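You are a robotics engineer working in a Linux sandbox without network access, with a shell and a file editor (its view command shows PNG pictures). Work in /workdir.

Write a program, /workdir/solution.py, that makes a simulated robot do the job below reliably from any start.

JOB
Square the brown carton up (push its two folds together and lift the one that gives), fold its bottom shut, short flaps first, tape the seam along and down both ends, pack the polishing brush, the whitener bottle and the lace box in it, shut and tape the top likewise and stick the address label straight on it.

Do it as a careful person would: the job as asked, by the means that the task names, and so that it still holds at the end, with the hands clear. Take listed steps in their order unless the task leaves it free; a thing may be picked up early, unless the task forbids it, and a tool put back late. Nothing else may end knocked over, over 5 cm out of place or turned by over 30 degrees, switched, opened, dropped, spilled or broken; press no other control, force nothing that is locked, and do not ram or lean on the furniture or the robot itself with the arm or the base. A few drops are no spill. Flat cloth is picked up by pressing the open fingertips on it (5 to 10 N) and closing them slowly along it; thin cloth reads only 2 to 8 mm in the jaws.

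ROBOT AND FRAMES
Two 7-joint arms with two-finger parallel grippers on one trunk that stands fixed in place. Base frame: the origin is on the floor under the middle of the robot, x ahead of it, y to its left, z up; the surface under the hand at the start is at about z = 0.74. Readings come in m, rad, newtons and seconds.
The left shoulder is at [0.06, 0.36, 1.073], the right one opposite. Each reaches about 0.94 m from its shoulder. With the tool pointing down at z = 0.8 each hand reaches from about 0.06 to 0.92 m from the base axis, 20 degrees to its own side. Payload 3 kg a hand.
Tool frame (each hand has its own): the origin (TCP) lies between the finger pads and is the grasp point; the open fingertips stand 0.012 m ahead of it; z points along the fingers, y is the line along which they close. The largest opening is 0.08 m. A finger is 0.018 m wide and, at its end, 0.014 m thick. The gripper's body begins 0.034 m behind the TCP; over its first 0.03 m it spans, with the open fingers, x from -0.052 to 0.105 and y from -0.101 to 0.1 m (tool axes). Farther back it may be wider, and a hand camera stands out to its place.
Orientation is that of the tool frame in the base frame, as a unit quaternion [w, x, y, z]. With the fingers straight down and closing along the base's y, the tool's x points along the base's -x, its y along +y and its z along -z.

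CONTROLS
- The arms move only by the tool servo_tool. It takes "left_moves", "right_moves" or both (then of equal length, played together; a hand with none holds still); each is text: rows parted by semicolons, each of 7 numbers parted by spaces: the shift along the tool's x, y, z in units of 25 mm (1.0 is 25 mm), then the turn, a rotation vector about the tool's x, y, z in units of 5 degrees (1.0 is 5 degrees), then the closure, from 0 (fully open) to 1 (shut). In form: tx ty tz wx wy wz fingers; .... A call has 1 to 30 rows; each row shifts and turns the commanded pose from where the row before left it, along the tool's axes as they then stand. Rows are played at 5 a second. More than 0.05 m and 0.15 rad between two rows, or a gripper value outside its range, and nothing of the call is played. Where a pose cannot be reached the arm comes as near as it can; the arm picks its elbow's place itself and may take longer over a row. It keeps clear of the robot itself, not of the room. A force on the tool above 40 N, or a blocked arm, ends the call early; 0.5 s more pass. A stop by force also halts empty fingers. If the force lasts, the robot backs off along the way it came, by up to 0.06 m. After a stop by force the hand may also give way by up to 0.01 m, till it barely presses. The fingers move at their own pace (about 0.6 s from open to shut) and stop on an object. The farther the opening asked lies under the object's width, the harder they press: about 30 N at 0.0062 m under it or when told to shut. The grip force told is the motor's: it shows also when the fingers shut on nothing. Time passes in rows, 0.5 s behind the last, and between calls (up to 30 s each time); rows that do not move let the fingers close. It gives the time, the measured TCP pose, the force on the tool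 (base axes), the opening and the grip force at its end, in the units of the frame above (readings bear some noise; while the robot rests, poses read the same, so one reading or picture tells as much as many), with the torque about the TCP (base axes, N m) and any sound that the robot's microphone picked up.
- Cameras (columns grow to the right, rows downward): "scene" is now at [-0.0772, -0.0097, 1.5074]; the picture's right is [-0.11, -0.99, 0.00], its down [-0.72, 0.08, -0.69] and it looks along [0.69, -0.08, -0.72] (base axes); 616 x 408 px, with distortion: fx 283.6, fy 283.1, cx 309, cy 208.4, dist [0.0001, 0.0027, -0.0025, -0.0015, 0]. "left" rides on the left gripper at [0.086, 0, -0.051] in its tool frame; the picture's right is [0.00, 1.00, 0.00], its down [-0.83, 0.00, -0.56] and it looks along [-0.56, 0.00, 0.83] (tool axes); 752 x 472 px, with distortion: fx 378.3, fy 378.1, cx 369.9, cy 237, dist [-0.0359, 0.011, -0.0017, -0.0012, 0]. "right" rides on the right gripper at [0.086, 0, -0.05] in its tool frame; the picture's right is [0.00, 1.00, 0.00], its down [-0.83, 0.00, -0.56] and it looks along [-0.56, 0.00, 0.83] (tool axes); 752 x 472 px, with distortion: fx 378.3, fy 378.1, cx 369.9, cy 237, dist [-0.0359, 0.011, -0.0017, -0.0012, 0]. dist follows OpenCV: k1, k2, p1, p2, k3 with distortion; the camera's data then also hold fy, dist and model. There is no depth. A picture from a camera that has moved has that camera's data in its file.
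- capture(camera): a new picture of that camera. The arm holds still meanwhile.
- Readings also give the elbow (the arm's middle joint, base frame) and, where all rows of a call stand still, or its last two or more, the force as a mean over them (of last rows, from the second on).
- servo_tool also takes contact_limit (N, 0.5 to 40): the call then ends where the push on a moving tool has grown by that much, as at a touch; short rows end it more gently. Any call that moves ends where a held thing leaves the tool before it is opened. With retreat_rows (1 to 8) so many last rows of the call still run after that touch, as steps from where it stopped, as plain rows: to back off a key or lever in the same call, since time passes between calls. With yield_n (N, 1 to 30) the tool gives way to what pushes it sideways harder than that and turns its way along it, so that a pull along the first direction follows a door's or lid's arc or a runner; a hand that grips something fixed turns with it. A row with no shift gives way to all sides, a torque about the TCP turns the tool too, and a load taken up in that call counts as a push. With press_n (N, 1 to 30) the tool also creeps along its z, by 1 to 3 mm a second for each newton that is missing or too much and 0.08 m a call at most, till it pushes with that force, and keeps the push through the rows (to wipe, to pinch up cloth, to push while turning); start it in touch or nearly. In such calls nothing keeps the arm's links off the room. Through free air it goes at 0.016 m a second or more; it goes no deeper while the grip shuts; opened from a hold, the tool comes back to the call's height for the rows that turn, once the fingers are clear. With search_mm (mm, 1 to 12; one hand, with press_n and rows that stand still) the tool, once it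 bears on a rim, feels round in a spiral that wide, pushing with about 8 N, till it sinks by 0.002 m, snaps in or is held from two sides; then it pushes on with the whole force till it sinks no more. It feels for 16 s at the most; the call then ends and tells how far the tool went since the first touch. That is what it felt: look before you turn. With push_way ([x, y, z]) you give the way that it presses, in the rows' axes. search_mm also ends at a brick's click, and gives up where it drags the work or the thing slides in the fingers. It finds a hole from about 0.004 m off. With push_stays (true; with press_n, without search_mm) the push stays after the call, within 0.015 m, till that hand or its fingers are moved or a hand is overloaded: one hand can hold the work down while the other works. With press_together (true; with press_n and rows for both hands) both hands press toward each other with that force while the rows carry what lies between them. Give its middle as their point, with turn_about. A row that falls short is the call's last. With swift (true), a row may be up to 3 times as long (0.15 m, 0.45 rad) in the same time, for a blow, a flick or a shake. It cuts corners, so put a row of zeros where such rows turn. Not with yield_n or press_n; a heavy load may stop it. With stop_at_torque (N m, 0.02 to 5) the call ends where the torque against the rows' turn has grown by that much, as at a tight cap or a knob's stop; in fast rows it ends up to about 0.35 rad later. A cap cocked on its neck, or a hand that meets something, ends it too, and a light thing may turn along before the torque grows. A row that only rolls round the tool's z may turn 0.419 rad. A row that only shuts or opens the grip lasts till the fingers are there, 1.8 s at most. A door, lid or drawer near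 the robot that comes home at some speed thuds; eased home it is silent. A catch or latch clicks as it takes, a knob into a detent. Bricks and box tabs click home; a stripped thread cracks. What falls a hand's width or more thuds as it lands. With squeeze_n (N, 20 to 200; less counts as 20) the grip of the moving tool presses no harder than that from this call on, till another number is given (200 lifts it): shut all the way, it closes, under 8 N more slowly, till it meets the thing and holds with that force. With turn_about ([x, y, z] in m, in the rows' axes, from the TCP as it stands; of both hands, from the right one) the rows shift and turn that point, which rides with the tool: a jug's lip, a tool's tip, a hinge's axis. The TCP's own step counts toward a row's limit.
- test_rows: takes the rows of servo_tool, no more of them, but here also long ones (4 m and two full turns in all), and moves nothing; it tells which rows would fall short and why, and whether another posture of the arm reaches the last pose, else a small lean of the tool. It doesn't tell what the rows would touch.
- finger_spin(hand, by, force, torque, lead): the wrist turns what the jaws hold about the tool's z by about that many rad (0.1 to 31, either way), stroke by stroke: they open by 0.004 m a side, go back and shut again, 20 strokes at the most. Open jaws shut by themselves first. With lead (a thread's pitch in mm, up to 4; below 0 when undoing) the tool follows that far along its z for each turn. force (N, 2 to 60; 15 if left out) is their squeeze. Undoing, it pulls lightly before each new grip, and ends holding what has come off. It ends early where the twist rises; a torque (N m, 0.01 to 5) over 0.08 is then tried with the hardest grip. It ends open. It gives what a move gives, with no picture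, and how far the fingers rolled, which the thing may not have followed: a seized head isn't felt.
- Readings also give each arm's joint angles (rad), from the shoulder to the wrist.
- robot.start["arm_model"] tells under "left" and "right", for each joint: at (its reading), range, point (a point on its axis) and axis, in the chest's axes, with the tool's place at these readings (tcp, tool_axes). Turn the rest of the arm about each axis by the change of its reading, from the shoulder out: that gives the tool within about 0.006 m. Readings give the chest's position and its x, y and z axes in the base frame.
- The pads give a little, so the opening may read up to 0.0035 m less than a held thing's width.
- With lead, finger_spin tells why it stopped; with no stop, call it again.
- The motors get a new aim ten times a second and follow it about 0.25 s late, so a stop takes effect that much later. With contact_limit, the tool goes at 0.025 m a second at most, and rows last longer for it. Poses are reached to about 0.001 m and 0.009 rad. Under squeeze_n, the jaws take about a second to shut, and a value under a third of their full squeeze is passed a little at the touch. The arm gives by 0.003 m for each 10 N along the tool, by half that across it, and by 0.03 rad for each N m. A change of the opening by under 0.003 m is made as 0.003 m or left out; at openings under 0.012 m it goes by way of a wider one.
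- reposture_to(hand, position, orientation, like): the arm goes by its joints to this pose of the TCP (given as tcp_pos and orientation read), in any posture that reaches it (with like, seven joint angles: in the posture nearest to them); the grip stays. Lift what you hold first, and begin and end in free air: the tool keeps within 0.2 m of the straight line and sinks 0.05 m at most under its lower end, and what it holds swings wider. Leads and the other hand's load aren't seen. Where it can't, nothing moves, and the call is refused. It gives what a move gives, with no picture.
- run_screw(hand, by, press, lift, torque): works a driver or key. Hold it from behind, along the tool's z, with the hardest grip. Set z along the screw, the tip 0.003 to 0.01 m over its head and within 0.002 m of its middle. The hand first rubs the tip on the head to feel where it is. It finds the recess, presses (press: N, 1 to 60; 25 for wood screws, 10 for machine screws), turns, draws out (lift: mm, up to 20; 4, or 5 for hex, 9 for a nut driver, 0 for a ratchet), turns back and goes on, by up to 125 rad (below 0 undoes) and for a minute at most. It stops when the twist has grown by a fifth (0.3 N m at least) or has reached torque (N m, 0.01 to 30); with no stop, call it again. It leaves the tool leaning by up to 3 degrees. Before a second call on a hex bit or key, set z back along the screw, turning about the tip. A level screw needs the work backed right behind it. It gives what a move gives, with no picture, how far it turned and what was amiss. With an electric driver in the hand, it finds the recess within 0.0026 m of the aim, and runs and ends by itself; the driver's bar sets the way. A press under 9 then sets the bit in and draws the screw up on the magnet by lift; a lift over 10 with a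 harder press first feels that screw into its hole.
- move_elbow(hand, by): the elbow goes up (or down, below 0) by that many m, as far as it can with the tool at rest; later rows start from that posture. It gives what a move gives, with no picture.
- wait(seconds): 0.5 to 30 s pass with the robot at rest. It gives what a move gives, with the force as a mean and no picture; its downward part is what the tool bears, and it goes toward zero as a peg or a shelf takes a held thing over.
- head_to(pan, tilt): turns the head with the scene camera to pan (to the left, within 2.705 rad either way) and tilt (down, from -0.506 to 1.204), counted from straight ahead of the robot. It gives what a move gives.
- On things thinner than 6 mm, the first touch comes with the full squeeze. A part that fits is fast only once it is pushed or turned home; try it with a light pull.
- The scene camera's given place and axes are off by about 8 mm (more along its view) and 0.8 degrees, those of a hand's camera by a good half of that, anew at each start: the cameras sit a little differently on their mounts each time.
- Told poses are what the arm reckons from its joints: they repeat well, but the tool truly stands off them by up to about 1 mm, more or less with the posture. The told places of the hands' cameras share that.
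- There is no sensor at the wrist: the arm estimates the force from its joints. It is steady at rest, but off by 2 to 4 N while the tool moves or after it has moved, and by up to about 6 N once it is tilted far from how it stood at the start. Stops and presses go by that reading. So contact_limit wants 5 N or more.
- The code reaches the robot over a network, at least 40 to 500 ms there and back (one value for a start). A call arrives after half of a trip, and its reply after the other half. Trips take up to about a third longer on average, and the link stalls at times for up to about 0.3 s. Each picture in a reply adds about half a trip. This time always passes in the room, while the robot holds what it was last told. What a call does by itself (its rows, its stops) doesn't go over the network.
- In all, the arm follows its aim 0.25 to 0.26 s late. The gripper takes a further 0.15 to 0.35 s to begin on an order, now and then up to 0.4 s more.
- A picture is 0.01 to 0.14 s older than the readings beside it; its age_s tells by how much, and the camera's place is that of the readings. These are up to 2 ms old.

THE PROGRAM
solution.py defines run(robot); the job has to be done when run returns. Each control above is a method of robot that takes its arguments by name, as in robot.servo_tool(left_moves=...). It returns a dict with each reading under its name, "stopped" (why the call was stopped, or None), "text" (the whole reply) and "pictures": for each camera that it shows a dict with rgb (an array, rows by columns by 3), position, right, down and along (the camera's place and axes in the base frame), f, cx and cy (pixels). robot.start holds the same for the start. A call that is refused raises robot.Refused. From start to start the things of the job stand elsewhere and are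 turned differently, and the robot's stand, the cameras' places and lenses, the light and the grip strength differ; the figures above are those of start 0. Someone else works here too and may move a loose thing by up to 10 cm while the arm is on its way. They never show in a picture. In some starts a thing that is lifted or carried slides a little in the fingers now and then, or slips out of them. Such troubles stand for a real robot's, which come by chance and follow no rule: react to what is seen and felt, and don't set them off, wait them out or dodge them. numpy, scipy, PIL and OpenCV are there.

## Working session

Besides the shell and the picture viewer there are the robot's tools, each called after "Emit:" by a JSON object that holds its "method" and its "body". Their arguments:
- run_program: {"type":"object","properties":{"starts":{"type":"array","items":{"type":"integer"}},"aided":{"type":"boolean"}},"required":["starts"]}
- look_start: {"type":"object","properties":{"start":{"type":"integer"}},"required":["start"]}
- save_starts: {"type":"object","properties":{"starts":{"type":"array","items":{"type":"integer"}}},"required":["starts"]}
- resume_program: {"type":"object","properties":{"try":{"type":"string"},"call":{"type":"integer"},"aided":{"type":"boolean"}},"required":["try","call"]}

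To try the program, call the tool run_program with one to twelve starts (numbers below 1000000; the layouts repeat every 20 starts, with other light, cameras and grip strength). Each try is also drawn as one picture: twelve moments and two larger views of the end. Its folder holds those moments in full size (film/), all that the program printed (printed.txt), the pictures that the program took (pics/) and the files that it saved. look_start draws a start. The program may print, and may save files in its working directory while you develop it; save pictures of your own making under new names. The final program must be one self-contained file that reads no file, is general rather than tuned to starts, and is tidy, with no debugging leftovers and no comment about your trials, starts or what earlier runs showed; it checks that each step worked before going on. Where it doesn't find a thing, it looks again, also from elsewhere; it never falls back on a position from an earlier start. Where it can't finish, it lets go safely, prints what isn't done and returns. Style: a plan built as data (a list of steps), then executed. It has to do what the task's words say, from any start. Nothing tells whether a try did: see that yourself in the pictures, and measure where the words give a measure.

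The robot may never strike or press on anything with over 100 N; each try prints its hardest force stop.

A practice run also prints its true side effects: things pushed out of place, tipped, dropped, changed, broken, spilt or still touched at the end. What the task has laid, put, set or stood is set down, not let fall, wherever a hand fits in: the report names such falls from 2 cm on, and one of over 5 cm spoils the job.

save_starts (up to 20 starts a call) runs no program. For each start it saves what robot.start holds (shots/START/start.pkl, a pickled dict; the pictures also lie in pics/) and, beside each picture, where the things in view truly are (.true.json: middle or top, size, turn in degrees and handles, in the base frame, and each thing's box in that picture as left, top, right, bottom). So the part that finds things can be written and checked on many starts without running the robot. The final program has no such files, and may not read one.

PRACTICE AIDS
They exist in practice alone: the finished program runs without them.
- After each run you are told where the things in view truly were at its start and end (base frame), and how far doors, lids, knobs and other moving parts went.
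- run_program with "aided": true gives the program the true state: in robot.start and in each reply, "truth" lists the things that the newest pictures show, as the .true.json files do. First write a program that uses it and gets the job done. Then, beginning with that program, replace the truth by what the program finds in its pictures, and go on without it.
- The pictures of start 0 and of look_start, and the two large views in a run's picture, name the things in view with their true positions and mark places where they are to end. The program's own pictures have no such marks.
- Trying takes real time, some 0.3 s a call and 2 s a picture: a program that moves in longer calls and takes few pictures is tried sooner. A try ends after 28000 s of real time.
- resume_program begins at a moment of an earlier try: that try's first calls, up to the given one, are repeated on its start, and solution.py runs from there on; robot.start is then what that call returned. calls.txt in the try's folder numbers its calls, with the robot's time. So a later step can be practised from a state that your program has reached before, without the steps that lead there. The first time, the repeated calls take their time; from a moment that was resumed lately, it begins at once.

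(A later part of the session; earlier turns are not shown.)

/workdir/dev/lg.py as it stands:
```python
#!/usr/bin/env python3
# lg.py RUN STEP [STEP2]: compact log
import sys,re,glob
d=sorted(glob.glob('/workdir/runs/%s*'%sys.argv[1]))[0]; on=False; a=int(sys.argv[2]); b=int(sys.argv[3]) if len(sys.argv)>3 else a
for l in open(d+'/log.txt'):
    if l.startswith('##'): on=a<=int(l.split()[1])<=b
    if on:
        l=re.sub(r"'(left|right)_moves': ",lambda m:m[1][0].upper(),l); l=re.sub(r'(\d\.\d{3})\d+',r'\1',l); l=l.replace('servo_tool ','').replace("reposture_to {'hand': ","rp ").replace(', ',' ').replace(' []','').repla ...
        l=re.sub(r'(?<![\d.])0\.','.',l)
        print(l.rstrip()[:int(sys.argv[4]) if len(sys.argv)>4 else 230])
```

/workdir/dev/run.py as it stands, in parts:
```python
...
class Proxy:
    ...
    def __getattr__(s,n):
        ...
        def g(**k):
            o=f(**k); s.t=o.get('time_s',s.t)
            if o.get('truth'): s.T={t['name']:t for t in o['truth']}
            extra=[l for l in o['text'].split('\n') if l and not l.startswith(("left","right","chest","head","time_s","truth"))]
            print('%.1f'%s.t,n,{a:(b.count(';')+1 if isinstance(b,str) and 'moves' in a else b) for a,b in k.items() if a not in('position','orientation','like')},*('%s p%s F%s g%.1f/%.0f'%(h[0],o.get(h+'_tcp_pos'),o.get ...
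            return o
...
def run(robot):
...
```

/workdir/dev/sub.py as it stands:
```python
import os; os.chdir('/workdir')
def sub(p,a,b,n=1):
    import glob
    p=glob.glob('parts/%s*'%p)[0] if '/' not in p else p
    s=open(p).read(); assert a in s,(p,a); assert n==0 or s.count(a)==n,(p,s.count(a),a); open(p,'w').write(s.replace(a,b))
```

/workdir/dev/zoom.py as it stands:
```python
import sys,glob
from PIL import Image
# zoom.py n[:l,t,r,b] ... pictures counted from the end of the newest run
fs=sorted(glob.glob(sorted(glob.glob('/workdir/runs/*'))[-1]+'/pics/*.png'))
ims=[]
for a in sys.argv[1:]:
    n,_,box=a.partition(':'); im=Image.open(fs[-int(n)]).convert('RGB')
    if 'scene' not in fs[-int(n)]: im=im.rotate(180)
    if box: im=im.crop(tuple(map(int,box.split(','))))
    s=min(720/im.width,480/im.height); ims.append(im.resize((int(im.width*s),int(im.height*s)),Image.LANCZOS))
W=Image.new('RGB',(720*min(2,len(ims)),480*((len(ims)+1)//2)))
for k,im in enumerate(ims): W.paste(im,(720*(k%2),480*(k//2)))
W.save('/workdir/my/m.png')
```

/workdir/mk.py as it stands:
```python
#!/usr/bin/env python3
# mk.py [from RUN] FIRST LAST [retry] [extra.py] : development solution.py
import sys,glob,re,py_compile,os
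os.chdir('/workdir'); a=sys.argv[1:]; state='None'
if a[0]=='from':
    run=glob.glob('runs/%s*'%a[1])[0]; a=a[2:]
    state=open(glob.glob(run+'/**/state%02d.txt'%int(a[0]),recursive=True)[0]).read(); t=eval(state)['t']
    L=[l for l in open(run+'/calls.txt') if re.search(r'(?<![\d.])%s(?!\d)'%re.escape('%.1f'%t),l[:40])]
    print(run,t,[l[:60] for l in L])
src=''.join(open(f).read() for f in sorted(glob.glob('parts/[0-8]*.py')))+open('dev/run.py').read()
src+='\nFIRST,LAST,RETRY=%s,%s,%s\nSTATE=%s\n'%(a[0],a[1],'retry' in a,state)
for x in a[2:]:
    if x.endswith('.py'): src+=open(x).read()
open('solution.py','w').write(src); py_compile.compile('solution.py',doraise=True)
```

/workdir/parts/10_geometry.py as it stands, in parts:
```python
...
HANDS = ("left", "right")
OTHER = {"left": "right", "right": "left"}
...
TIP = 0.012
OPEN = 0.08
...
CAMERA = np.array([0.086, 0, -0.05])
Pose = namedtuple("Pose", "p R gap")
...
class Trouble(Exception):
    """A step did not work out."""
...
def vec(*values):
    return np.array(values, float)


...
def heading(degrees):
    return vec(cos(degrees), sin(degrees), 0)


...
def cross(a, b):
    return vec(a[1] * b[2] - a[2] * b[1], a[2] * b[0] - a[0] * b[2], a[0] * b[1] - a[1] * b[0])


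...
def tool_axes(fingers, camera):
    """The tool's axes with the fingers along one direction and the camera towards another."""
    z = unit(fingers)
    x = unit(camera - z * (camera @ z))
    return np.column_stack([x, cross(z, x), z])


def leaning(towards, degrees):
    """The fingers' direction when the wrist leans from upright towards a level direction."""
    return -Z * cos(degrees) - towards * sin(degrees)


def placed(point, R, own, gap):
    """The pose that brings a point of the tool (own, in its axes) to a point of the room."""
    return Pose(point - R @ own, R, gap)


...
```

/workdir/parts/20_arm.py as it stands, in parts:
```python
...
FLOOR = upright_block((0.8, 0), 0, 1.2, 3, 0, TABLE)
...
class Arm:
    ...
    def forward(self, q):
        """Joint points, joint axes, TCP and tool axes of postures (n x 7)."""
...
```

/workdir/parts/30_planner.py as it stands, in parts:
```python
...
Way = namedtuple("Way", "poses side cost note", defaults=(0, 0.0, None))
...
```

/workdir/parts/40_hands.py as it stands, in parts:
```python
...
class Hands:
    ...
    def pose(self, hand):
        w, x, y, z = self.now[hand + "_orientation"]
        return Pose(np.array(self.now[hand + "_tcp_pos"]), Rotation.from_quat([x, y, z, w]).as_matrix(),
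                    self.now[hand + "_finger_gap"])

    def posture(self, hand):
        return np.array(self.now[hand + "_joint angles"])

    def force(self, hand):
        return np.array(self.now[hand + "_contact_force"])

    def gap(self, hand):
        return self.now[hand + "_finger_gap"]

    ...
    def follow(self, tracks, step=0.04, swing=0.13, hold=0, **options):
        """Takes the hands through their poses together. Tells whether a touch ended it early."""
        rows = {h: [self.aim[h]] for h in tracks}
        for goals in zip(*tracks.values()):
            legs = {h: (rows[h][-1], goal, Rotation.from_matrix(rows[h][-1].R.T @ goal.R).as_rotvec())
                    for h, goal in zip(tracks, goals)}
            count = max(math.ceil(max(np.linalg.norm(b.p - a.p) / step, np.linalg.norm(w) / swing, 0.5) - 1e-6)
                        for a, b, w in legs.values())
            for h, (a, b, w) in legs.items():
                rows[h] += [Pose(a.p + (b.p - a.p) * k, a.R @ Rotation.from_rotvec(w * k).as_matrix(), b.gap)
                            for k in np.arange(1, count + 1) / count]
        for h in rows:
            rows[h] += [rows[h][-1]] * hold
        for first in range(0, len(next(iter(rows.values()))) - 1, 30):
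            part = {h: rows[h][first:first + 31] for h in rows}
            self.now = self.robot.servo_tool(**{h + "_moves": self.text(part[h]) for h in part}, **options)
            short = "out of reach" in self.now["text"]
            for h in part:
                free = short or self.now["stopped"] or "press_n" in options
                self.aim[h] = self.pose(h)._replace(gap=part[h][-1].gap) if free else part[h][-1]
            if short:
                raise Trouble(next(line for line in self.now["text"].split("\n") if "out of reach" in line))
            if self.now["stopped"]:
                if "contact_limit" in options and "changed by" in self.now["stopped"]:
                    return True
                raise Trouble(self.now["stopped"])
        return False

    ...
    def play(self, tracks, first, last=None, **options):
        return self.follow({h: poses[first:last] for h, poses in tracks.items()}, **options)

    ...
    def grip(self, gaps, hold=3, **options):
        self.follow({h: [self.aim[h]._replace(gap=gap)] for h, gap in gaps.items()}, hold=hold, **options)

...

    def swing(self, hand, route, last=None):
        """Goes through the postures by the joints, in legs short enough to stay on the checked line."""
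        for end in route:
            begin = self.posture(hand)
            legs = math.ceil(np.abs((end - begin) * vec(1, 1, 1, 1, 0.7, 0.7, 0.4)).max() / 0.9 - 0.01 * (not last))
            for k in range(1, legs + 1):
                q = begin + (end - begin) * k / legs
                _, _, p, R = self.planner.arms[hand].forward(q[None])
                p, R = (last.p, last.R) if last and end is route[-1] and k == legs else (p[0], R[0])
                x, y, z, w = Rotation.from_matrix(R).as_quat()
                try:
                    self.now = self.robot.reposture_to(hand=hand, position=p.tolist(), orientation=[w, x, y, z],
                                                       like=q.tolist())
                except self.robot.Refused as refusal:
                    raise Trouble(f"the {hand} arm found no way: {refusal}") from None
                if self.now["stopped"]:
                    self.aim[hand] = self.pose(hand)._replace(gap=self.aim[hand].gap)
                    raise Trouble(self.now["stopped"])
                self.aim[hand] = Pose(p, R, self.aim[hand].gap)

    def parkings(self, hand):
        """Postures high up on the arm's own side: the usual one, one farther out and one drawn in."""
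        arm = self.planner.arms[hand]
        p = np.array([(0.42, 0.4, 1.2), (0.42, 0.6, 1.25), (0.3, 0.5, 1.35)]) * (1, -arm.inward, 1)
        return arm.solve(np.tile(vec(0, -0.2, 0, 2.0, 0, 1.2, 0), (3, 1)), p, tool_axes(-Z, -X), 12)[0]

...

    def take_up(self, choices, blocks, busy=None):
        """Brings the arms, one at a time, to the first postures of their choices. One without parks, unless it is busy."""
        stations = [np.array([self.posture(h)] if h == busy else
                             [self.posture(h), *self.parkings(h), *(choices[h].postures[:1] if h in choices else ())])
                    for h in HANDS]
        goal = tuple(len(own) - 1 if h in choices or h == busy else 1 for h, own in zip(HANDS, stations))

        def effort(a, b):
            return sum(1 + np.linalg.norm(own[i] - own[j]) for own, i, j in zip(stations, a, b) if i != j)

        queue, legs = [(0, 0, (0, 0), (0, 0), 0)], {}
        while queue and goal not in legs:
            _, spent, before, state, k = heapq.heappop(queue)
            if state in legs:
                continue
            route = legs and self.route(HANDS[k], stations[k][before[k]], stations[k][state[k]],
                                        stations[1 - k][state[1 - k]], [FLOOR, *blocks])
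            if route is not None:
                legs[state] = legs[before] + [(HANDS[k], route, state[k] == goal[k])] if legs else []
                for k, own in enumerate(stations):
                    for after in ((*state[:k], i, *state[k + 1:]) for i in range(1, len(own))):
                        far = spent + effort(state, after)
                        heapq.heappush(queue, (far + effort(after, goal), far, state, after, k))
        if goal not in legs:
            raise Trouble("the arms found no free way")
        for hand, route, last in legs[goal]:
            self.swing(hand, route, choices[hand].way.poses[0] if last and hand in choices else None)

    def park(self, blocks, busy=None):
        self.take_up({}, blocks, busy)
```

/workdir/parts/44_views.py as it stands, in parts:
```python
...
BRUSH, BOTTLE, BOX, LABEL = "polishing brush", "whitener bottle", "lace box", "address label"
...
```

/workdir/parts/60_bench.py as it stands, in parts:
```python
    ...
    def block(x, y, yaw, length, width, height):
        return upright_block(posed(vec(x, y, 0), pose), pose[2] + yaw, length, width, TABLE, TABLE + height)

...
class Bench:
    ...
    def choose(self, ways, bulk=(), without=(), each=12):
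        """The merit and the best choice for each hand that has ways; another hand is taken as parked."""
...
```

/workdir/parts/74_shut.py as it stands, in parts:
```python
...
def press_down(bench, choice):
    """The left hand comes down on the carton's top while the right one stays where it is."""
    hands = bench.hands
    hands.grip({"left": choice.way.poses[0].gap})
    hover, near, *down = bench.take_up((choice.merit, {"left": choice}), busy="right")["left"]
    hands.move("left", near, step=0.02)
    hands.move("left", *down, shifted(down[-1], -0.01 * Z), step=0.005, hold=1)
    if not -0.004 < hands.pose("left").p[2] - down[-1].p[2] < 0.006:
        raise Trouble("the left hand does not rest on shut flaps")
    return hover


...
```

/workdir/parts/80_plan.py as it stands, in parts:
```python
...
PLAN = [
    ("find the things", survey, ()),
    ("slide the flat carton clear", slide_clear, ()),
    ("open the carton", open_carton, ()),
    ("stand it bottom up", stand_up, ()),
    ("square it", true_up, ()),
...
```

```bash
cd /workdir && grep -h "heard" runs/042*/log.txt | sed 's/servo_tool//; s/l p\[.*r p/r p/' | cut -c1-200; python3 - <<'E'
exec(open('dev/sub.py').read())
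sub('74','if not -0.004 < hands.pose','if not -0.0085 < hands.pose')
E
./mk.py from 058 17 18
```

```text
380.3  {'right_moves': 14} r p[0.6185, -0.148, 1.1413] F[-1.1, -2.2, -3.8] g22.1/45 ['heard: rip, rip']
390.2  {'right_moves': 12} r p[0.5561, -0.203, 1.1298] F[0.2, -3.2, 15.4] g22.1/45 ['heard: rip, rip']
403.4  {'right_moves': 27} r p[0.4036, -0.3347, 1.111] F[-0.6, -3.3, 9.5] g21.8/45 ['heard: rip, rip, rip']
419.0  {'right_moves': 17} r p[0.3069, -0.4174, 1.0859] F[-2.6, -3.0, -3.2] g22.1/45 ['heard: rip']
435.1  {'right_moves': 2} r p[0.3289, -0.3985, 1.0688] F[-3.1, -5.9, -4.2] g22.1/45 ['heard: rip']
440.7  {'right_moves': 13} r p[0.3316, -0.3971, 1.0262] F[-4.4, -4.7, -3.1] g22.1/46 ['heard: rip']
443.2  {'right_moves': 9} r p[0.3043, -0.4195, 1.1606] F[-2.8, -3.1, -1.8] g22.1/45 ['heard: snap']
runs/058_start5 930.3 ['392 930.3 s reposture_to\n']
```

Emit:
{"method": "resume_program", "body": {"try": "058_start5", "call": 393, "aided": true}}

```text
start 5: the program ran to its end; ended at 954 s after 13 calls; force stops 0; side effects: wj gun is still touched; picture: runs/060_start5/film.png
truly, at the start (base frame, m): brown carton middle [0.514, -0.248, 0.742], turned -89.0 degrees; polishing brush middle [0.385, -0.021, 0.759], turned -164.0 degrees; brown carton inside top [0.469, -0.249, 0.828], turned -89.0 degrees; whitener bottle middle [0.37, 0.09, 0.775], turned -24.0 degrees; lace box middle [0.462, 0.131, 0.755], turned 178.0 degrees; address label middle [0.523, -0.015, 0.815], turned -87.0 degrees; label feeder middle [0.549, -0.013, 0.777], turned -87.0 degrees; brown carton back bottom flap middle [0.423, -0.42, 0.752], turned to 0.0 degrees (shut 90.0, open 0.0); brown carton front bottom flap middle [0.42, -0.25, 0.742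], turned to 0.0 degrees (shut 90.0, open 0.0); brown carton left bottom flap middle [0.423, -0.215, 0.749], turned to 0.0 degrees (shut 90.0, open 0.0); brown carton back wall middle [0.517, -0.418, 0.752], turned to 178.0 degrees (shut 90.0, open 0.0); brown carton left wall middle [0.513, -0.213, 0.749], turned to 2.0 degrees (shut 90.0, open 0.0); brown carton back top flap middle [0.61, -0.416, 0.752], turned to 0.0 degrees (shut 90.0, open 0.0); brown carton front top flap middle [0.608, -0.247, 0.742], turned to 0.0 degrees (shut 90.0, open 0.0); brown carton left top flap middle [0.603, -0.212, 0.749], turned to 0.0 degrees (shut 90.0, open 0.0); steel rod middle [0.505, 0.302, 0.762], turned 0.0 degrees
truly, at the end (base frame, m): brown carton middle [0.356, -0.185, 0.792], turned 50.0 degrees; address label middle [0.523, -0.015, 0.815], turned -87.0 degrees; red tape gun middle [0.754, -0.398, 1.381], turned 99.0 degrees; steel rod middle [0.505, 0.404, 0.762], turned 0.0 degrees; steel rod middle [0.505, 0.37, 0.762], turned 0.0 degrees; steel rod middle [0.505, 0.438, 0.762], turned 0.0 degrees
truly, parts that move: brown carton back bottom flap turns from 90 (shut) to 0 (open) degrees: 0 at the start, 0 to 90.2 on the way, 90.2 at the end; brown carton front bottom flap turns from 90 (shut) to 0 (open) degrees: 0 at the start, 0 to 0 on the way, 0 at the end; brown carton left bottom flap turns from 90 (shut) to 0 (open) degrees: 0 at the start, 0 to 0 on the way, 0 at the end; brown carton back wall turns from 90 (shut) to 0 (open) degrees: 178 at the start, 90.4 to 178 on the way, 90.4 at the end; brown carton left wall turns from 90 (shut) to 0 (open) degrees: 2 at the start, 2 to 89.6 on the way, 89.6 at the end; brown carton back top flap turns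 from 90 (shut) to 0 (open) degrees: 0 at the start, 0 to 47.6 on the way, 47.6 at the end; brown carton front top flap turns from 90 (shut) to 0 (open) degrees: 0 at the start, 0 to 43.7 on the way, 43.7 at the end; brown carton left top flap turns from 90 (shut) to 0 (open) degrees: 0 at the start, 0 to 92.3 on the way, 92.3 at the end
tape gun seen [-0.    -0.002 -0.338] 0.7560085454869148 1.0050398369214968
FAILED 17 tape the top Trouble('the right arm found no way: it found no way there; nothing moved') ['tape_seam:1759', 'take_up:1372', 'take_up:526', 'swing:485']
17 tape the top t=953 real 20 cpu 1 upright 0.4191 -0.2397 yaw -130.3 sh 90.0 fl [49. 90. 49. 90.] | [0.356, -0.185, 0.792] 50.0/90
```

```bash
cd /workdir && tail -5 runs/060*/log.txt | cut -c1-220; python3 - <<'E'
exec(open('dev/sub.py').read())
s=open('parts/40_hands.py').read()
a=s.index('    def swing('); b=s.index('    def parkings(')
s=s[:a]+'''    def swing(self, hand, end, pose=None, halvings=1):
        """Goes to a posture by the joints, in legs short enough to stay on the checked line. Tells whether it could."""
        begin = self.posture(hand)
        _, _, p, R = self.planner.arms[hand].forward(np.linspace(begin, end, 9))
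        far = np.abs((end - begin) * vec(1, 1, 1, 1, 0.7, 0.7, 0.4)).max()
        if far < 0.01 and not pose:
            return True
        if far < 1 and p[:, 2].min() > p[::8, 2].min() - 0.03 and np.linalg.norm(p[4] - p[::8].mean(0)) < 0.12:
            p, R, _ = pose or (p[-1], R[-1], None)
            x, y, z, w = Rotation.from_matrix(R).as_quat()
            try:
                self.now = self.robot.reposture_to(hand=hand, position=p.tolist(), orientation=[w, x, y, z], like=end.tolist())
            except self.robot.Refused:
                halvings -= 1
            else:
                self.aim[hand] = (self.pose(hand) if self.now["stopped"] else Pose(p, R, 0))._replace(gap=self.aim[hand].gap)
                if self.now["stopped"]:
                    raise Trouble(self.now["stopped"])
                return np.abs(self.posture(hand) - end).max() < 0.25
        return halvings >= 0 and self.swing(hand, (begin + end) / 2, None, halvings) and self.swing(hand, end, pose, halvings)

'''+s[b:]
a=s.index('    def take_up('); b=s.index('    def park(')
s=s[:a]+'''    def moves_to(self, choices, blocks, busy):
        """Postures that take the arms, one at a time, to where their choices begin. One without parks, unless it is busy."""
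        stations = [np.array([self.posture(h)] if h == busy else
                             [self.posture(h), *self.parkings(h), *(choices[h].postures[:1] if h in choices else ())])
                    for h in HANDS]
        goal = tuple(len(own) - 1 if h in choices or h == busy else 1 for h, own in zip(HANDS, stations))

        def effort(a, b):
            return sum(1 + np.linalg.norm(own[i] - own[j]) for own, i, j in zip(stations, a, b) if i != j)

        queue, moves = [(0, 0, (0, 0), (0, 0), 0)], {}
        while queue and goal not in moves:
            _, spent, before, state, k = heapq.heappop(queue)
            if state in moves:
                continue
            route = self.route(HANDS[k], stations[k][before[k]], stations[k][state[k]], stations[1 - k][state[1 - k]],
                               [FLOOR, *blocks]) if moves else []
            if route is not None:
                moves[state] = moves.get(before, []) + [(HANDS[k], q) for q in route]
                for k, own in enumerate(stations):
                    for after in ((*state[:k], i, *state[k + 1:]) for i in range(1, len(own))):
                        far = spent + effort(state, after)
                        heapq.heappush(queue, (far + effort(after, goal), far, state, after, k))
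        return moves.get(goal)

    def take_up(self, choices, blocks, busy=None):
        def pose_at(hand, q):
            return choices[hand].way.poses[0] if hand in choices and (q == choices[hand].postures[0]).all() else None

        for _ in range(4):
            moves = self.moves_to(choices, blocks, busy)
            if moves and all(self.swing(hand, q, pose_at(hand, q)) for hand, q in moves):
                return
        raise Trouble("the arms found no free way")

'''+s[b:]
open('parts/40_hands.py','w').write(s)
sub('dev/run.py','''            o=f(**k); s.t''','''            try: o=f(**k)
            except s.Refused as e: print('REFUSED',n,{a:np.round(b,3) if isinstance(b,list) else b for a,b in k.items()},'from',s.q.get(k.get('hand')),e,file=s.log,flush=True); raise
            s.q={h:o.get(h+'_joint angles',s.q.get(h)) for h in HANDS}
            if 'like' in k and np.abs(np.array(k['like'])-s.q[k['hand']]).max()>0.05: print('OTHER POSTURE',np.round(k['like'],2),s.q[k['hand']],file=s.log)
            s.t''')
sub('dev/run.py','s.T={};','s.T={}; s.q={};')
E
./mk.py from 058 17 18
```

```text
945.9 servo_tool {'right_moves': 7, 'squeeze_n': 200} l p[0.42, 0.3993, 1.2] F[0.4, 0.3, 0.5] g0.0/36 r p[0.5337, -0.6763, 0.7707] F[-4.0, 2.7, 2.6] g22.1/45 []
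948.2 servo_tool {'right_moves': 8} l p[0.42, 0.3992, 1.2] F[0.0, 0.5, 0.7] g0.0/35 r p[0.5333, -0.6759, 0.8809] F[-1.8, 3.5, -2.2] g22.1/45 []
950.6 reposture_to {'hand': 'right'} l p[0.4201, 0.3993, 1.2] F[0.0, -0.1, -0.4] g0.0/35 r p[0.7239, -0.581, 1.1447] F[-2.4, 3.3, -4.3] g22.1/45 []
952.9 reposture_to {'hand': 'right'} l p[0.4201, 0.3994, 1.1999] F[0.5, -0.8, 0.9] g0.0/35 r p[0.7589, -0.4161, 1.4284] F[-3.1, 4.0, -3.5] g22.1/45 []
952.9 capture {'camera': 'scene'} [0.356, -0.185, 0.792] 50.0/90 
runs/058_start5 930.3 ['392 930.3 s reposture_to\n']
```

Emit:
{"method": "resume_program", "body": {"try": "058_start5", "call": 393, "aided": true}}

```text
start 5: the program ran to its end; ended at 1064 s after 58 calls; force stops 0; side effects: none; picture: runs/061_start5/film.png
truly, at the start (base frame, m): brown carton middle [0.514, -0.248, 0.742], turned -89.0 degrees; polishing brush middle [0.385, -0.021, 0.759], turned -164.0 degrees; brown carton inside top [0.469, -0.249, 0.828], turned -89.0 degrees; whitener bottle middle [0.37, 0.09, 0.775], turned -24.0 degrees; lace box middle [0.462, 0.131, 0.755], turned 178.0 degrees; address label middle [0.523, -0.015, 0.815], turned -87.0 degrees; label feeder middle [0.549, -0.013, 0.777], turned -87.0 degrees; brown carton back bottom flap middle [0.423, -0.42, 0.752], turned to 0.0 degrees (shut 90.0, open 0.0); brown carton front bottom flap middle [0.42, -0.25, 0.742], turned to 0.0 degrees (shut 90.0, open 0.0); brown carton left bottom flap middle [0.423, -0.215, 0.749], turned to 0.0 degrees (shut 90.0, open 0.0); brown carton back wall middle [0.517, -0.418, 0.752], turned to 178.0 degrees (shut 90.0, open 0.0); brown carton left wall middle [0.513, -0.213, 0.749], turned to 2.0 degrees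 (shut 90.0, open 0.0); brown carton back top flap middle [0.61, -0.416, 0.752], turned to 0.0 degrees (shut 90.0, open 0.0); brown carton front top flap middle [0.608, -0.247, 0.742], turned to 0.0 degrees (shut 90.0, open 0.0); brown carton left top flap middle [0.603, -0.212, 0.749], turned to 0.0 degrees (shut 90.0, open 0.0); steel rod middle [0.505, 0.302, 0.762], turned 0.0 degrees
truly, at the end (base frame, m): brown carton middle [0.357, -0.185, 0.792], turned 49.0 degrees; address label middle [0.523, -0.015, 0.815], turned -87.0 degrees; brown carton right top flap middle [0.474, -0.181, 0.836], turned to 93.9 degrees (shut 90.0, open 0.0); brown carton right wall middle [0.502, -0.148, 0.792], turned to 89.6 degrees (shut 90.0, open 0.0); label feeder middle [0.549, -0.013, 0.777], turned -87.0 degrees; brown carton front top flap middle [0.39, -0.213, 0.843], turned to 90.5 degrees (shut 90.0, open 0.0); brown carton back top flap middle [0.457, -0.269, 0.843], turned to 90.5 degrees (shut 90.0, open 0.0); brown carton back wall middle [0.489, -0.297, 0.792], turned to 90.4 degrees (shut 90.0, open 0.0); brown carton left top flap middle [0.372, -0.301, 0.836], turned to 94.1 degrees (shut 90.0, open 0.0); leaflet middle [0.798, -0.245, 0.873], turned -96.0 degrees; brown carton left wall middle [0.344, -0.333, 0.792], turned to 89.6 degrees (shut 90.0, open 0.0)
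truly, parts that move: brown carton back bottom flap turns from 90 (shut) to 0 (open) degrees: 0 at the start, 0 to 90.2 on the way, 90 at the end; brown carton front bottom flap turns from 90 (shut) to 0 (open) degrees: 0 at the start, 0 to 0 on the way, 0 at the end; brown carton left bottom flap turns from 90 (shut) to 0 (open) degrees: 0 at the start, 0 to 0 on the way, 0 at the end; brown carton back wall turns from 90 (shut) to 0 (open) degrees: 178 at the start, 90.4 to 178 on the way, 90.4 at the end; brown carton left wall turns from 90 (shut) to 0 (open) degrees: 2 at the start, 2 to 89.6 on the way, 89.6 at the end; brown carton back top flap turns from 90 (shut) to 0 (open) degrees: 0 at the start, 0 to 90.5 on the way, 90.5 at the end; brown carton front top flap turns from 90 (shut) to 0 (open) degrees: 0 at the start, 0 to 90.5 on the way, 90.5 at the end; brown carton left top flap turns from 90 (shut) to 0 (open) degrees: 0 at the start, 0 to 94.1 on the way, 94.1 at the end
tape gun seen [ 0.    -0.002 -0.417] 0.761612594277505 1.0010987265357811
17 tape the top t=1063 real 172 cpu 5 upright 0.4175 -0.2402 yaw -130.6 sh 90.0 fl [89. 90. 90. 90.] | [0.357, -0.185, 0.792] 49.0/90 RTF=94 FTF=90 BTF=90 LTF=94 BBF=90 LW=90
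```

```bash
cd /workdir && python3 dev/lg.py 061 17 17 190 | grep -v " rp " | tail -28 | sed 's/l p\[.\{10,50\} r p/r p/'; grep -c . runs/061*/log.txt; grep "REFUSED\|OTHER" runs/061*/log.txt; python3 dev/zoom.py 1 2
```

```text
966.4 {L2} r p[.545 -.089 1.077] F[-1.3 -1.8 -3.7] g22.1/45
969.9 {L14} r p[.545 -.089 1.077] F[-1.3 -1.8 -3.7] g22.1/46
971.8 {R6} r p[.532 -.105 .979] F[-2.1 -4.9 -2.3] g22.1/45
976.4 {R19} r p[.513 -.128 1.061] F[-1.7 -4.7 -2.2] g22.1/45 ['heard: rip snap rip rip']
977.5 {R2} r p[.510 -.130 1.058] F[-.7 -3.7 -3.8] g22.1/45
978.6 {R2} r p[.511 -.130 1.055] F[-1.8 -4.5 -2.9] g22.1/45
979.9 {R2} r p[.511 -.130 1.052] F[-2.0 -3.2 -3.6] g22.1/45
981.0 {R2} r p[.510 -.130 1.050] F[-1.8 -2.7 -3.2] g22.1/44
982.1 {R2} r p[.511 -.130 1.047] F[-2.0 -2.9 -.9] g22.1/45
983.3 {R2} r p[.511 -.130 1.046] F[-1.5 -3.4 4.2] g22.1/45
986.8 {R13} r p[.462 -.189 1.047] F[-.2 -2.4 15.0] g22.1/45 ['heard: rip']
988.6 {L5} r p[.462 -.189 1.047] F[.2 -3.1 15.2] g22.1/45
1002.3 {R27} r p[.333 -.341 1.029] F[-1.3 -3.3 9.8] g21.8/45 ['heard: rip rip rip']
1005.4 {L4} r p[.333 -.341 1.029] F[-1.5 -3.2 10.0] g21.8/45
1010.2 {L2} r p[.332 -.342 1.029] F[-3.5 -4.4 10.0] g21.8/45
1012.1 {L6} r p[.332 -.342 1.029] F[-3.2 -4.4 8.8] g21.8/45
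1017.1 {R21} r p[.248 -.440 .985] F[-2.9 -3.0 -2.8] g22.1/45 ['heard: rip rip']
1022.2 {R22} r p[.265 -.420 .943] F[-4.8 -8.5 -1.3] g22.4/45 ['heard: rip rip snap rip']
1024.9 {R9} r p[.241 -.449 1.078] F[-3.8 -3.8 -4.6] g22.1/45 ['heard: snap']
1026.2 {L3} r p[.241 -.449 1.078] F[-3.0 -3.7 -3.5] g22.1/45
1040.4 {R5} r p[.533 -.676 .789] F[-1.2 2.9 -2.3] g22.1/45
1041.7 {R3} r p[.534 -.675 .777] F[.1 3.4 -3.1] g22.1/44
1043.8 {R7} r p[.533 -.675 .770] F[-.1 2.0 -2.6] g22.1/44
1045.8 {R4} r p[.533 -.675 .769] F[.7 2.3 -.2] g58.0/0
1048.2 {R5} r p[.535 -.675 .879] F[-1.9 2.5 .6] g58.0/0
1051.2 capture 'scene'} [.357 -.185 .792] 49.0/90 LTF=94 BTF=90 FTF=90 LW=90 RTF=94
1055.5 capture 'right'} [.357 -.185 .792] 49.0/90 LW=90 LTF=94 BTF=90 FTF=90 BBF=90 RTF=94
1063.2 capture 'left'} [.357 -.185 .792] 49.0/90 RTF=94 FTF=90 BTF=90 LTF=94 BBF=90 LW=90
61
OTHER POSTURE [ 0.46  0.24 -0.86  1.89  1.01  0.58  0.7 ] [0.408, 0.22, -0.796, 1.894, 0.991, 0.553, 0.702]
OTHER POSTURE [ 2.47 -0.69 -2.03  1.72  0.42  1.58 -2.09] [2.431, -0.754, -1.963, 1.724, 0.36, 1.56, -2.04]
```

View /workdir/my/m.png

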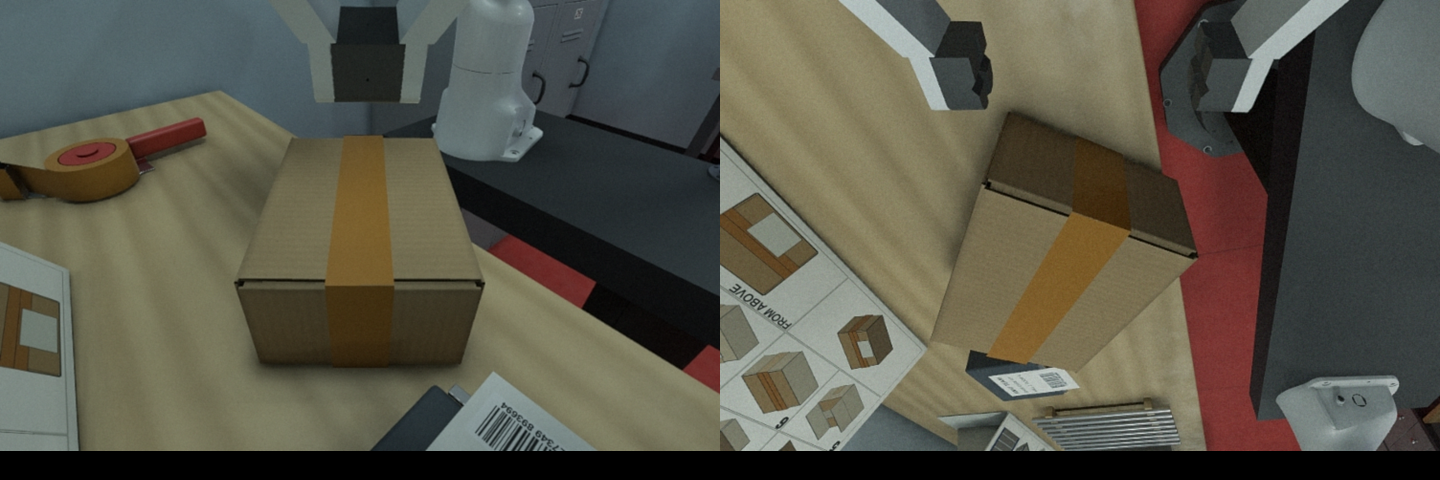

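```bash
cd /workdir
cat > dev/e62.py <<'E'

def watch_ways(target, azimuths, slants=(75, 65, 55), dist=0.2):
    ways = []
    for az, slant, camera in itertools.product(azimuths, slants, (1, -1)):
        out = heading(az)
        eye = target - dist * leaning(out, slant)
        ways.append(Way([placed(eye, tool_axes(leaning(out, slant - 30 * camera), camera * out), CAMERA, OPEN)], cost=0.01 * (75 - slant) + 0.004*abs(az-azimuths[0])))
    return ways
def peel_ways(L, pitch):
    e = heading(L[2]); side = cross(Z, e)
    spot = vec(L[0], L[1], 0.815) - 0.042 * e
    ways = []
    for camera in (1, -1):
        R = tool_axes(leaning(-e, 90 - pitch), camera * side)
        ways.append(Way([placed(spot + by, R, TIP * Z, gap) for by, gap in ((0.08 * Z - 0.04 * e, 0.03), (-0.035 * e, 0.03), (0 * Z, 0.03), (0 * Z, 0), (0.02 * Z, 0), (0.05*Z+0.01*e, 0), (0.11 * Z + 0.02*e, 0), (0.16 * Z + 0.02*e, 0))]))
    return ways
def exp(bench):
    hands = bench.hands; L = bench.things[LABEL]
    target = vec(L[0] - 0.02, L[1], 0.84)
    rated = bench.choose({'right': peel_ways(L, 42), 'left': watch_ways(target, (L[2] + 90, L[2] + 70, L[2] + 110), dist=0.26)}, [bench.carton.block()], [LABEL], each=60) if 0 else (0, None)
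    best = None
    for h in HANDS:
        pw = peel_ways(L, 42); ww = [Way(w.poses * 8, 0, w.cost) for w in watch_ways(target, (L[2] + 90, L[2] + 70, L[2] + 110, L[2] - 90, L[2] - 70, L[2] - 110), dist=0.26)]
        r = bench.choose({h: pw, OTHER[h]: ww}, [bench.carton.block()], [LABEL], each=60); print(h, r[0])
        if not best or r[0] > best[0][0]: best = r, h
    rated, h = best; o = OTHER[h]
    hands.grip({h: 0.03, o: OPEN})
    tracks = bench.take_up(rated); T = {h: tracks[h]}
    def look(tag):
        for c in (o, h): bench.robot.capture(camera=c)
        t = bench.robot.T.get('address label', {}); print(tag, hands.pose(h).p, hands.force(h), hands.gap(h), t.get('centre'), t.get('yaw'), t.get('tilt'), [l for l in hands.now['text'].split('\n') if 'heard' in l])
    hands.play(T, 1, 2, step=0.015); hands.play(T, 2, 3, step=0.005, hold=1); look('at')
    hands.play(T, 3, 4, hold=5); look('shut')
    for k in (4, 5, 6, 7):
        hands.play(T, k, k + 1, step=0.005, hold=1); look(k)
    print(json.dumps(bench.robot.T.get('address label')), json.dumps(bench.robot.T.get('label feeder')))
    bench.extra = h
PLAN.append(('exp', exp, ()))
E
./mk.py from 061 18 19 dev/e62.py
```

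```text
runs/061_start5 1063.2 ['450 1063.2 s reposture_to\n']
```

Emit:
{"method": "resume_program", "body": {"try": "061_start5", "call": 451, "aided": true}}

```text
start 5: the program ran to its end; ended at 1103 s after 26 calls; force stops 0; side effects: wj label is still touched; picture: runs/062_start5/film.png
truly, at the start (base frame, m): brown carton middle [0.514, -0.248, 0.742], turned -89.0 degrees; polishing brush middle [0.385, -0.021, 0.759], turned -164.0 degrees; brown carton inside top [0.469, -0.249, 0.828], turned -89.0 degrees; whitener bottle middle [0.37, 0.09, 0.775], turned -24.0 degrees; lace box middle [0.462, 0.131, 0.755], turned 178.0 degrees; address label middle [0.523, -0.015, 0.815], turned -87.0 degrees; label feeder middle [0.549, -0.013, 0.777], turned -87.0 degrees; brown carton back bottom flap middle [0.423, -0.42, 0.752], turned to 0.0 degrees (shut 90.0, open 0.0); brown carton front bottom flap middle [0.42, -0.25, 0.742], turned to 0.0 degrees (shut 90.0, open 0.0); brown carton left bottom flap middle [0.423, -0.215, 0.749], turned to 0.0 degrees (shut 90.0, open 0.0); brown carton back wall middle [0.517, -0.418, 0.752], turned to 178.0 degrees (shut 90.0, open 0.0); brown carton left wall middle [0.513, -0.213, 0.749], turned to 2.0 degrees (shut 90.0, open 0.0); brown carton back top flap middle [0.61, -0.416, 0.752], turned to 0.0 degrees (shut 90.0, open 0.0); brown carton front top flap middle [0.608, -0.247, 0.742], turned to 0.0 degrees (shut 90.0, open 0.0); brown carton left top flap middle [0.603, -0.212, 0.749], turned to 0.0 degrees (shut 90.0, open 0.0); steel rod middle [0.505, 0.302, 0.762], turned 0.0 degrees
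truly, at the end (base frame, m): brown carton middle [0.357, -0.185, 0.792], turned 49.0 degrees; address label middle [0.526, -0.015, 0.939], turned -87.0 degrees; label feeder middle [0.547, -0.014, 0.777], turned -87.0 degrees; brown carton right top flap middle [0.474, -0.181, 0.836], turned to 93.9 degrees (shut 90.0, open 0.0); brown carton right wall middle [0.502, -0.148, 0.792], turned to 89.6 degrees (shut 90.0, open 0.0); brown carton front top flap middle [0.39, -0.213, 0.843], turned to 90.5 degrees (shut 90.0, open 0.0); steel rod middle [0.505, 0.302, 0.762], turned 0.0 degrees; steel rod middle [0.505, 0.336, 0.762], turned 0.0 degrees; brown carton back top flap middle [0.457, -0.269, 0.843], turned to 90.5 degrees (shut 90.0, open 0.0); steel rod middle [0.505, 0.37, 0.762], turned 0.0 degrees; steel rod middle [0.505, 0.404, 0.762], turned 0.0 degrees; rod rest middle [0.505, 0.42, 0.751], turned -90.0 degrees; steel rod middle [0.505, 0.438, 0.762], turned 0.0 degrees; brown carton back wall middle [0.489, -0.297, 0.792], turned to 90.4 degrees (shut 90.0, open 0.0); brown carton left top flap middle [0.372, -0.301, 0.836], turned to 94.1 degrees (shut 90.0, open 0.0); steel rod middle [0.505, 0.472, 0.762], turned 0.0 degrees
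truly, parts that move: brown carton back bottom flap turns from 90 (shut) to 0 (open) degrees: 0 at the start, 0 to 90.2 on the way, 90 at the end; brown carton front bottom flap turns from 90 (shut) to 0 (open) degrees: 0 at the start, 0 to 0 on the way, 0 at the end; brown carton left bottom flap turns from 90 (shut) to 0 (open) degrees: 0 at the start, 0 to 0 on the way, 0 at the end; brown carton back wall turns from 90 (shut) to 0 (open) degrees: 178 at the start, 90.4 to 178 on the way, 90.4 at the end; brown carton left wall turns from 90 (shut) to 0 (open) degrees: 2 at the start, 2 to 89.6 on the way, 89.6 at the end; brown carton back top flap turns from 90 (shut) to 0 (open) degrees: 0 at the start, 0 to 90.5 on the way, 90.5 at the end; brown carton front top flap turns from 90 (shut) to 0 (open) degrees: 0 at the start, 0 to 90.5 on the way, 90.5 at the end; brown carton left top flap turns from 90 (shut) to 0 (open) degrees: 0 at the start, 0 to 94.1 on the way, 94.1 at the end
left 0.816619353678174
right 1.361240540365664
at [ 0.47  -0.018  0.823] [-0.6  4.9 -1.1] 0.0299 [0.523, -0.015, 0.815] -87.0 0 []
shut [ 0.471 -0.018  0.832] [-2.3  0.5 22.3] 0.0029 [0.525, -0.014, 0.824] -87.0 0 []
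4 [ 0.469 -0.019  0.841] [  3.3   7.2 -11. ] 0.0003 [0.522, -0.015, 0.83] -87.0 5 []
5 [ 0.479 -0.018  0.873] [-2.4  4.6 -0.6] 0.0003 [0.527, -0.015, 0.844] -87.0 31 []
6 [ 0.489 -0.017  0.932] [-1.4  3.8 -0.4] 0.0003 [0.525, -0.015, 0.89] -87.0 52 []
7 [ 0.489 -0.017  0.981] [-1.   4.7  0.7] 0.0003 [0.526, -0.015, 0.939] -87.0 52 []
{"name": "address label", "centre": [0.526, -0.015, 0.939], "size": [0.076, 0.114, 0.0], "yaw": -87.0, "tilt": 52, "foot_top_z": [0.896, 0.983]} {"name": "label feeder", "centre": [0.547, -0.014, 0.777], "size": [0.12, 0.118, 0.075], "yaw": -87.0, "tilt": 0, "foot_top_z": [0.74, 0.815]}
18 exp t=1102 real 41 cpu 2 upright 0.4175 -0.2402 yaw -130.6 sh 90.0 fl [89. 90. 90. 90.] | [0.357, -0.185, 0.792] 49.0/90 RTF=94 FTF=90 BTF=90 LTF=94
```

```bash
cd /workdir && python3 dev/zoom.py 12 10 8 2
```

```text
(no output)
```

View /workdir/my/m.png

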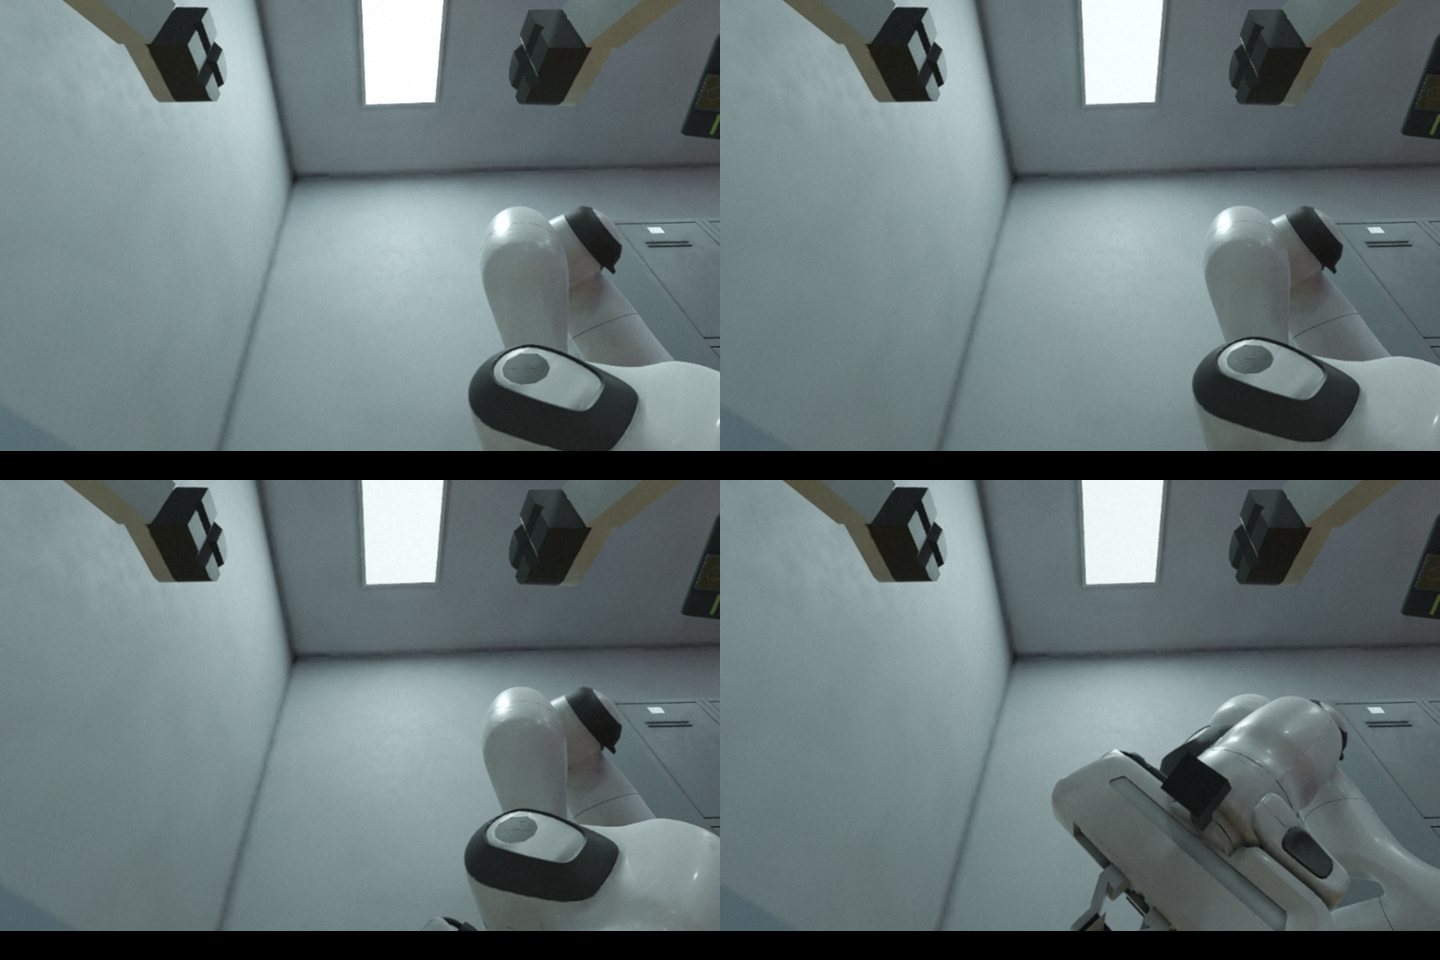

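```bash
cd /workdir && python3 dev/zoom.py 11 9 7 5 3 1
```

```text
(no output)
```

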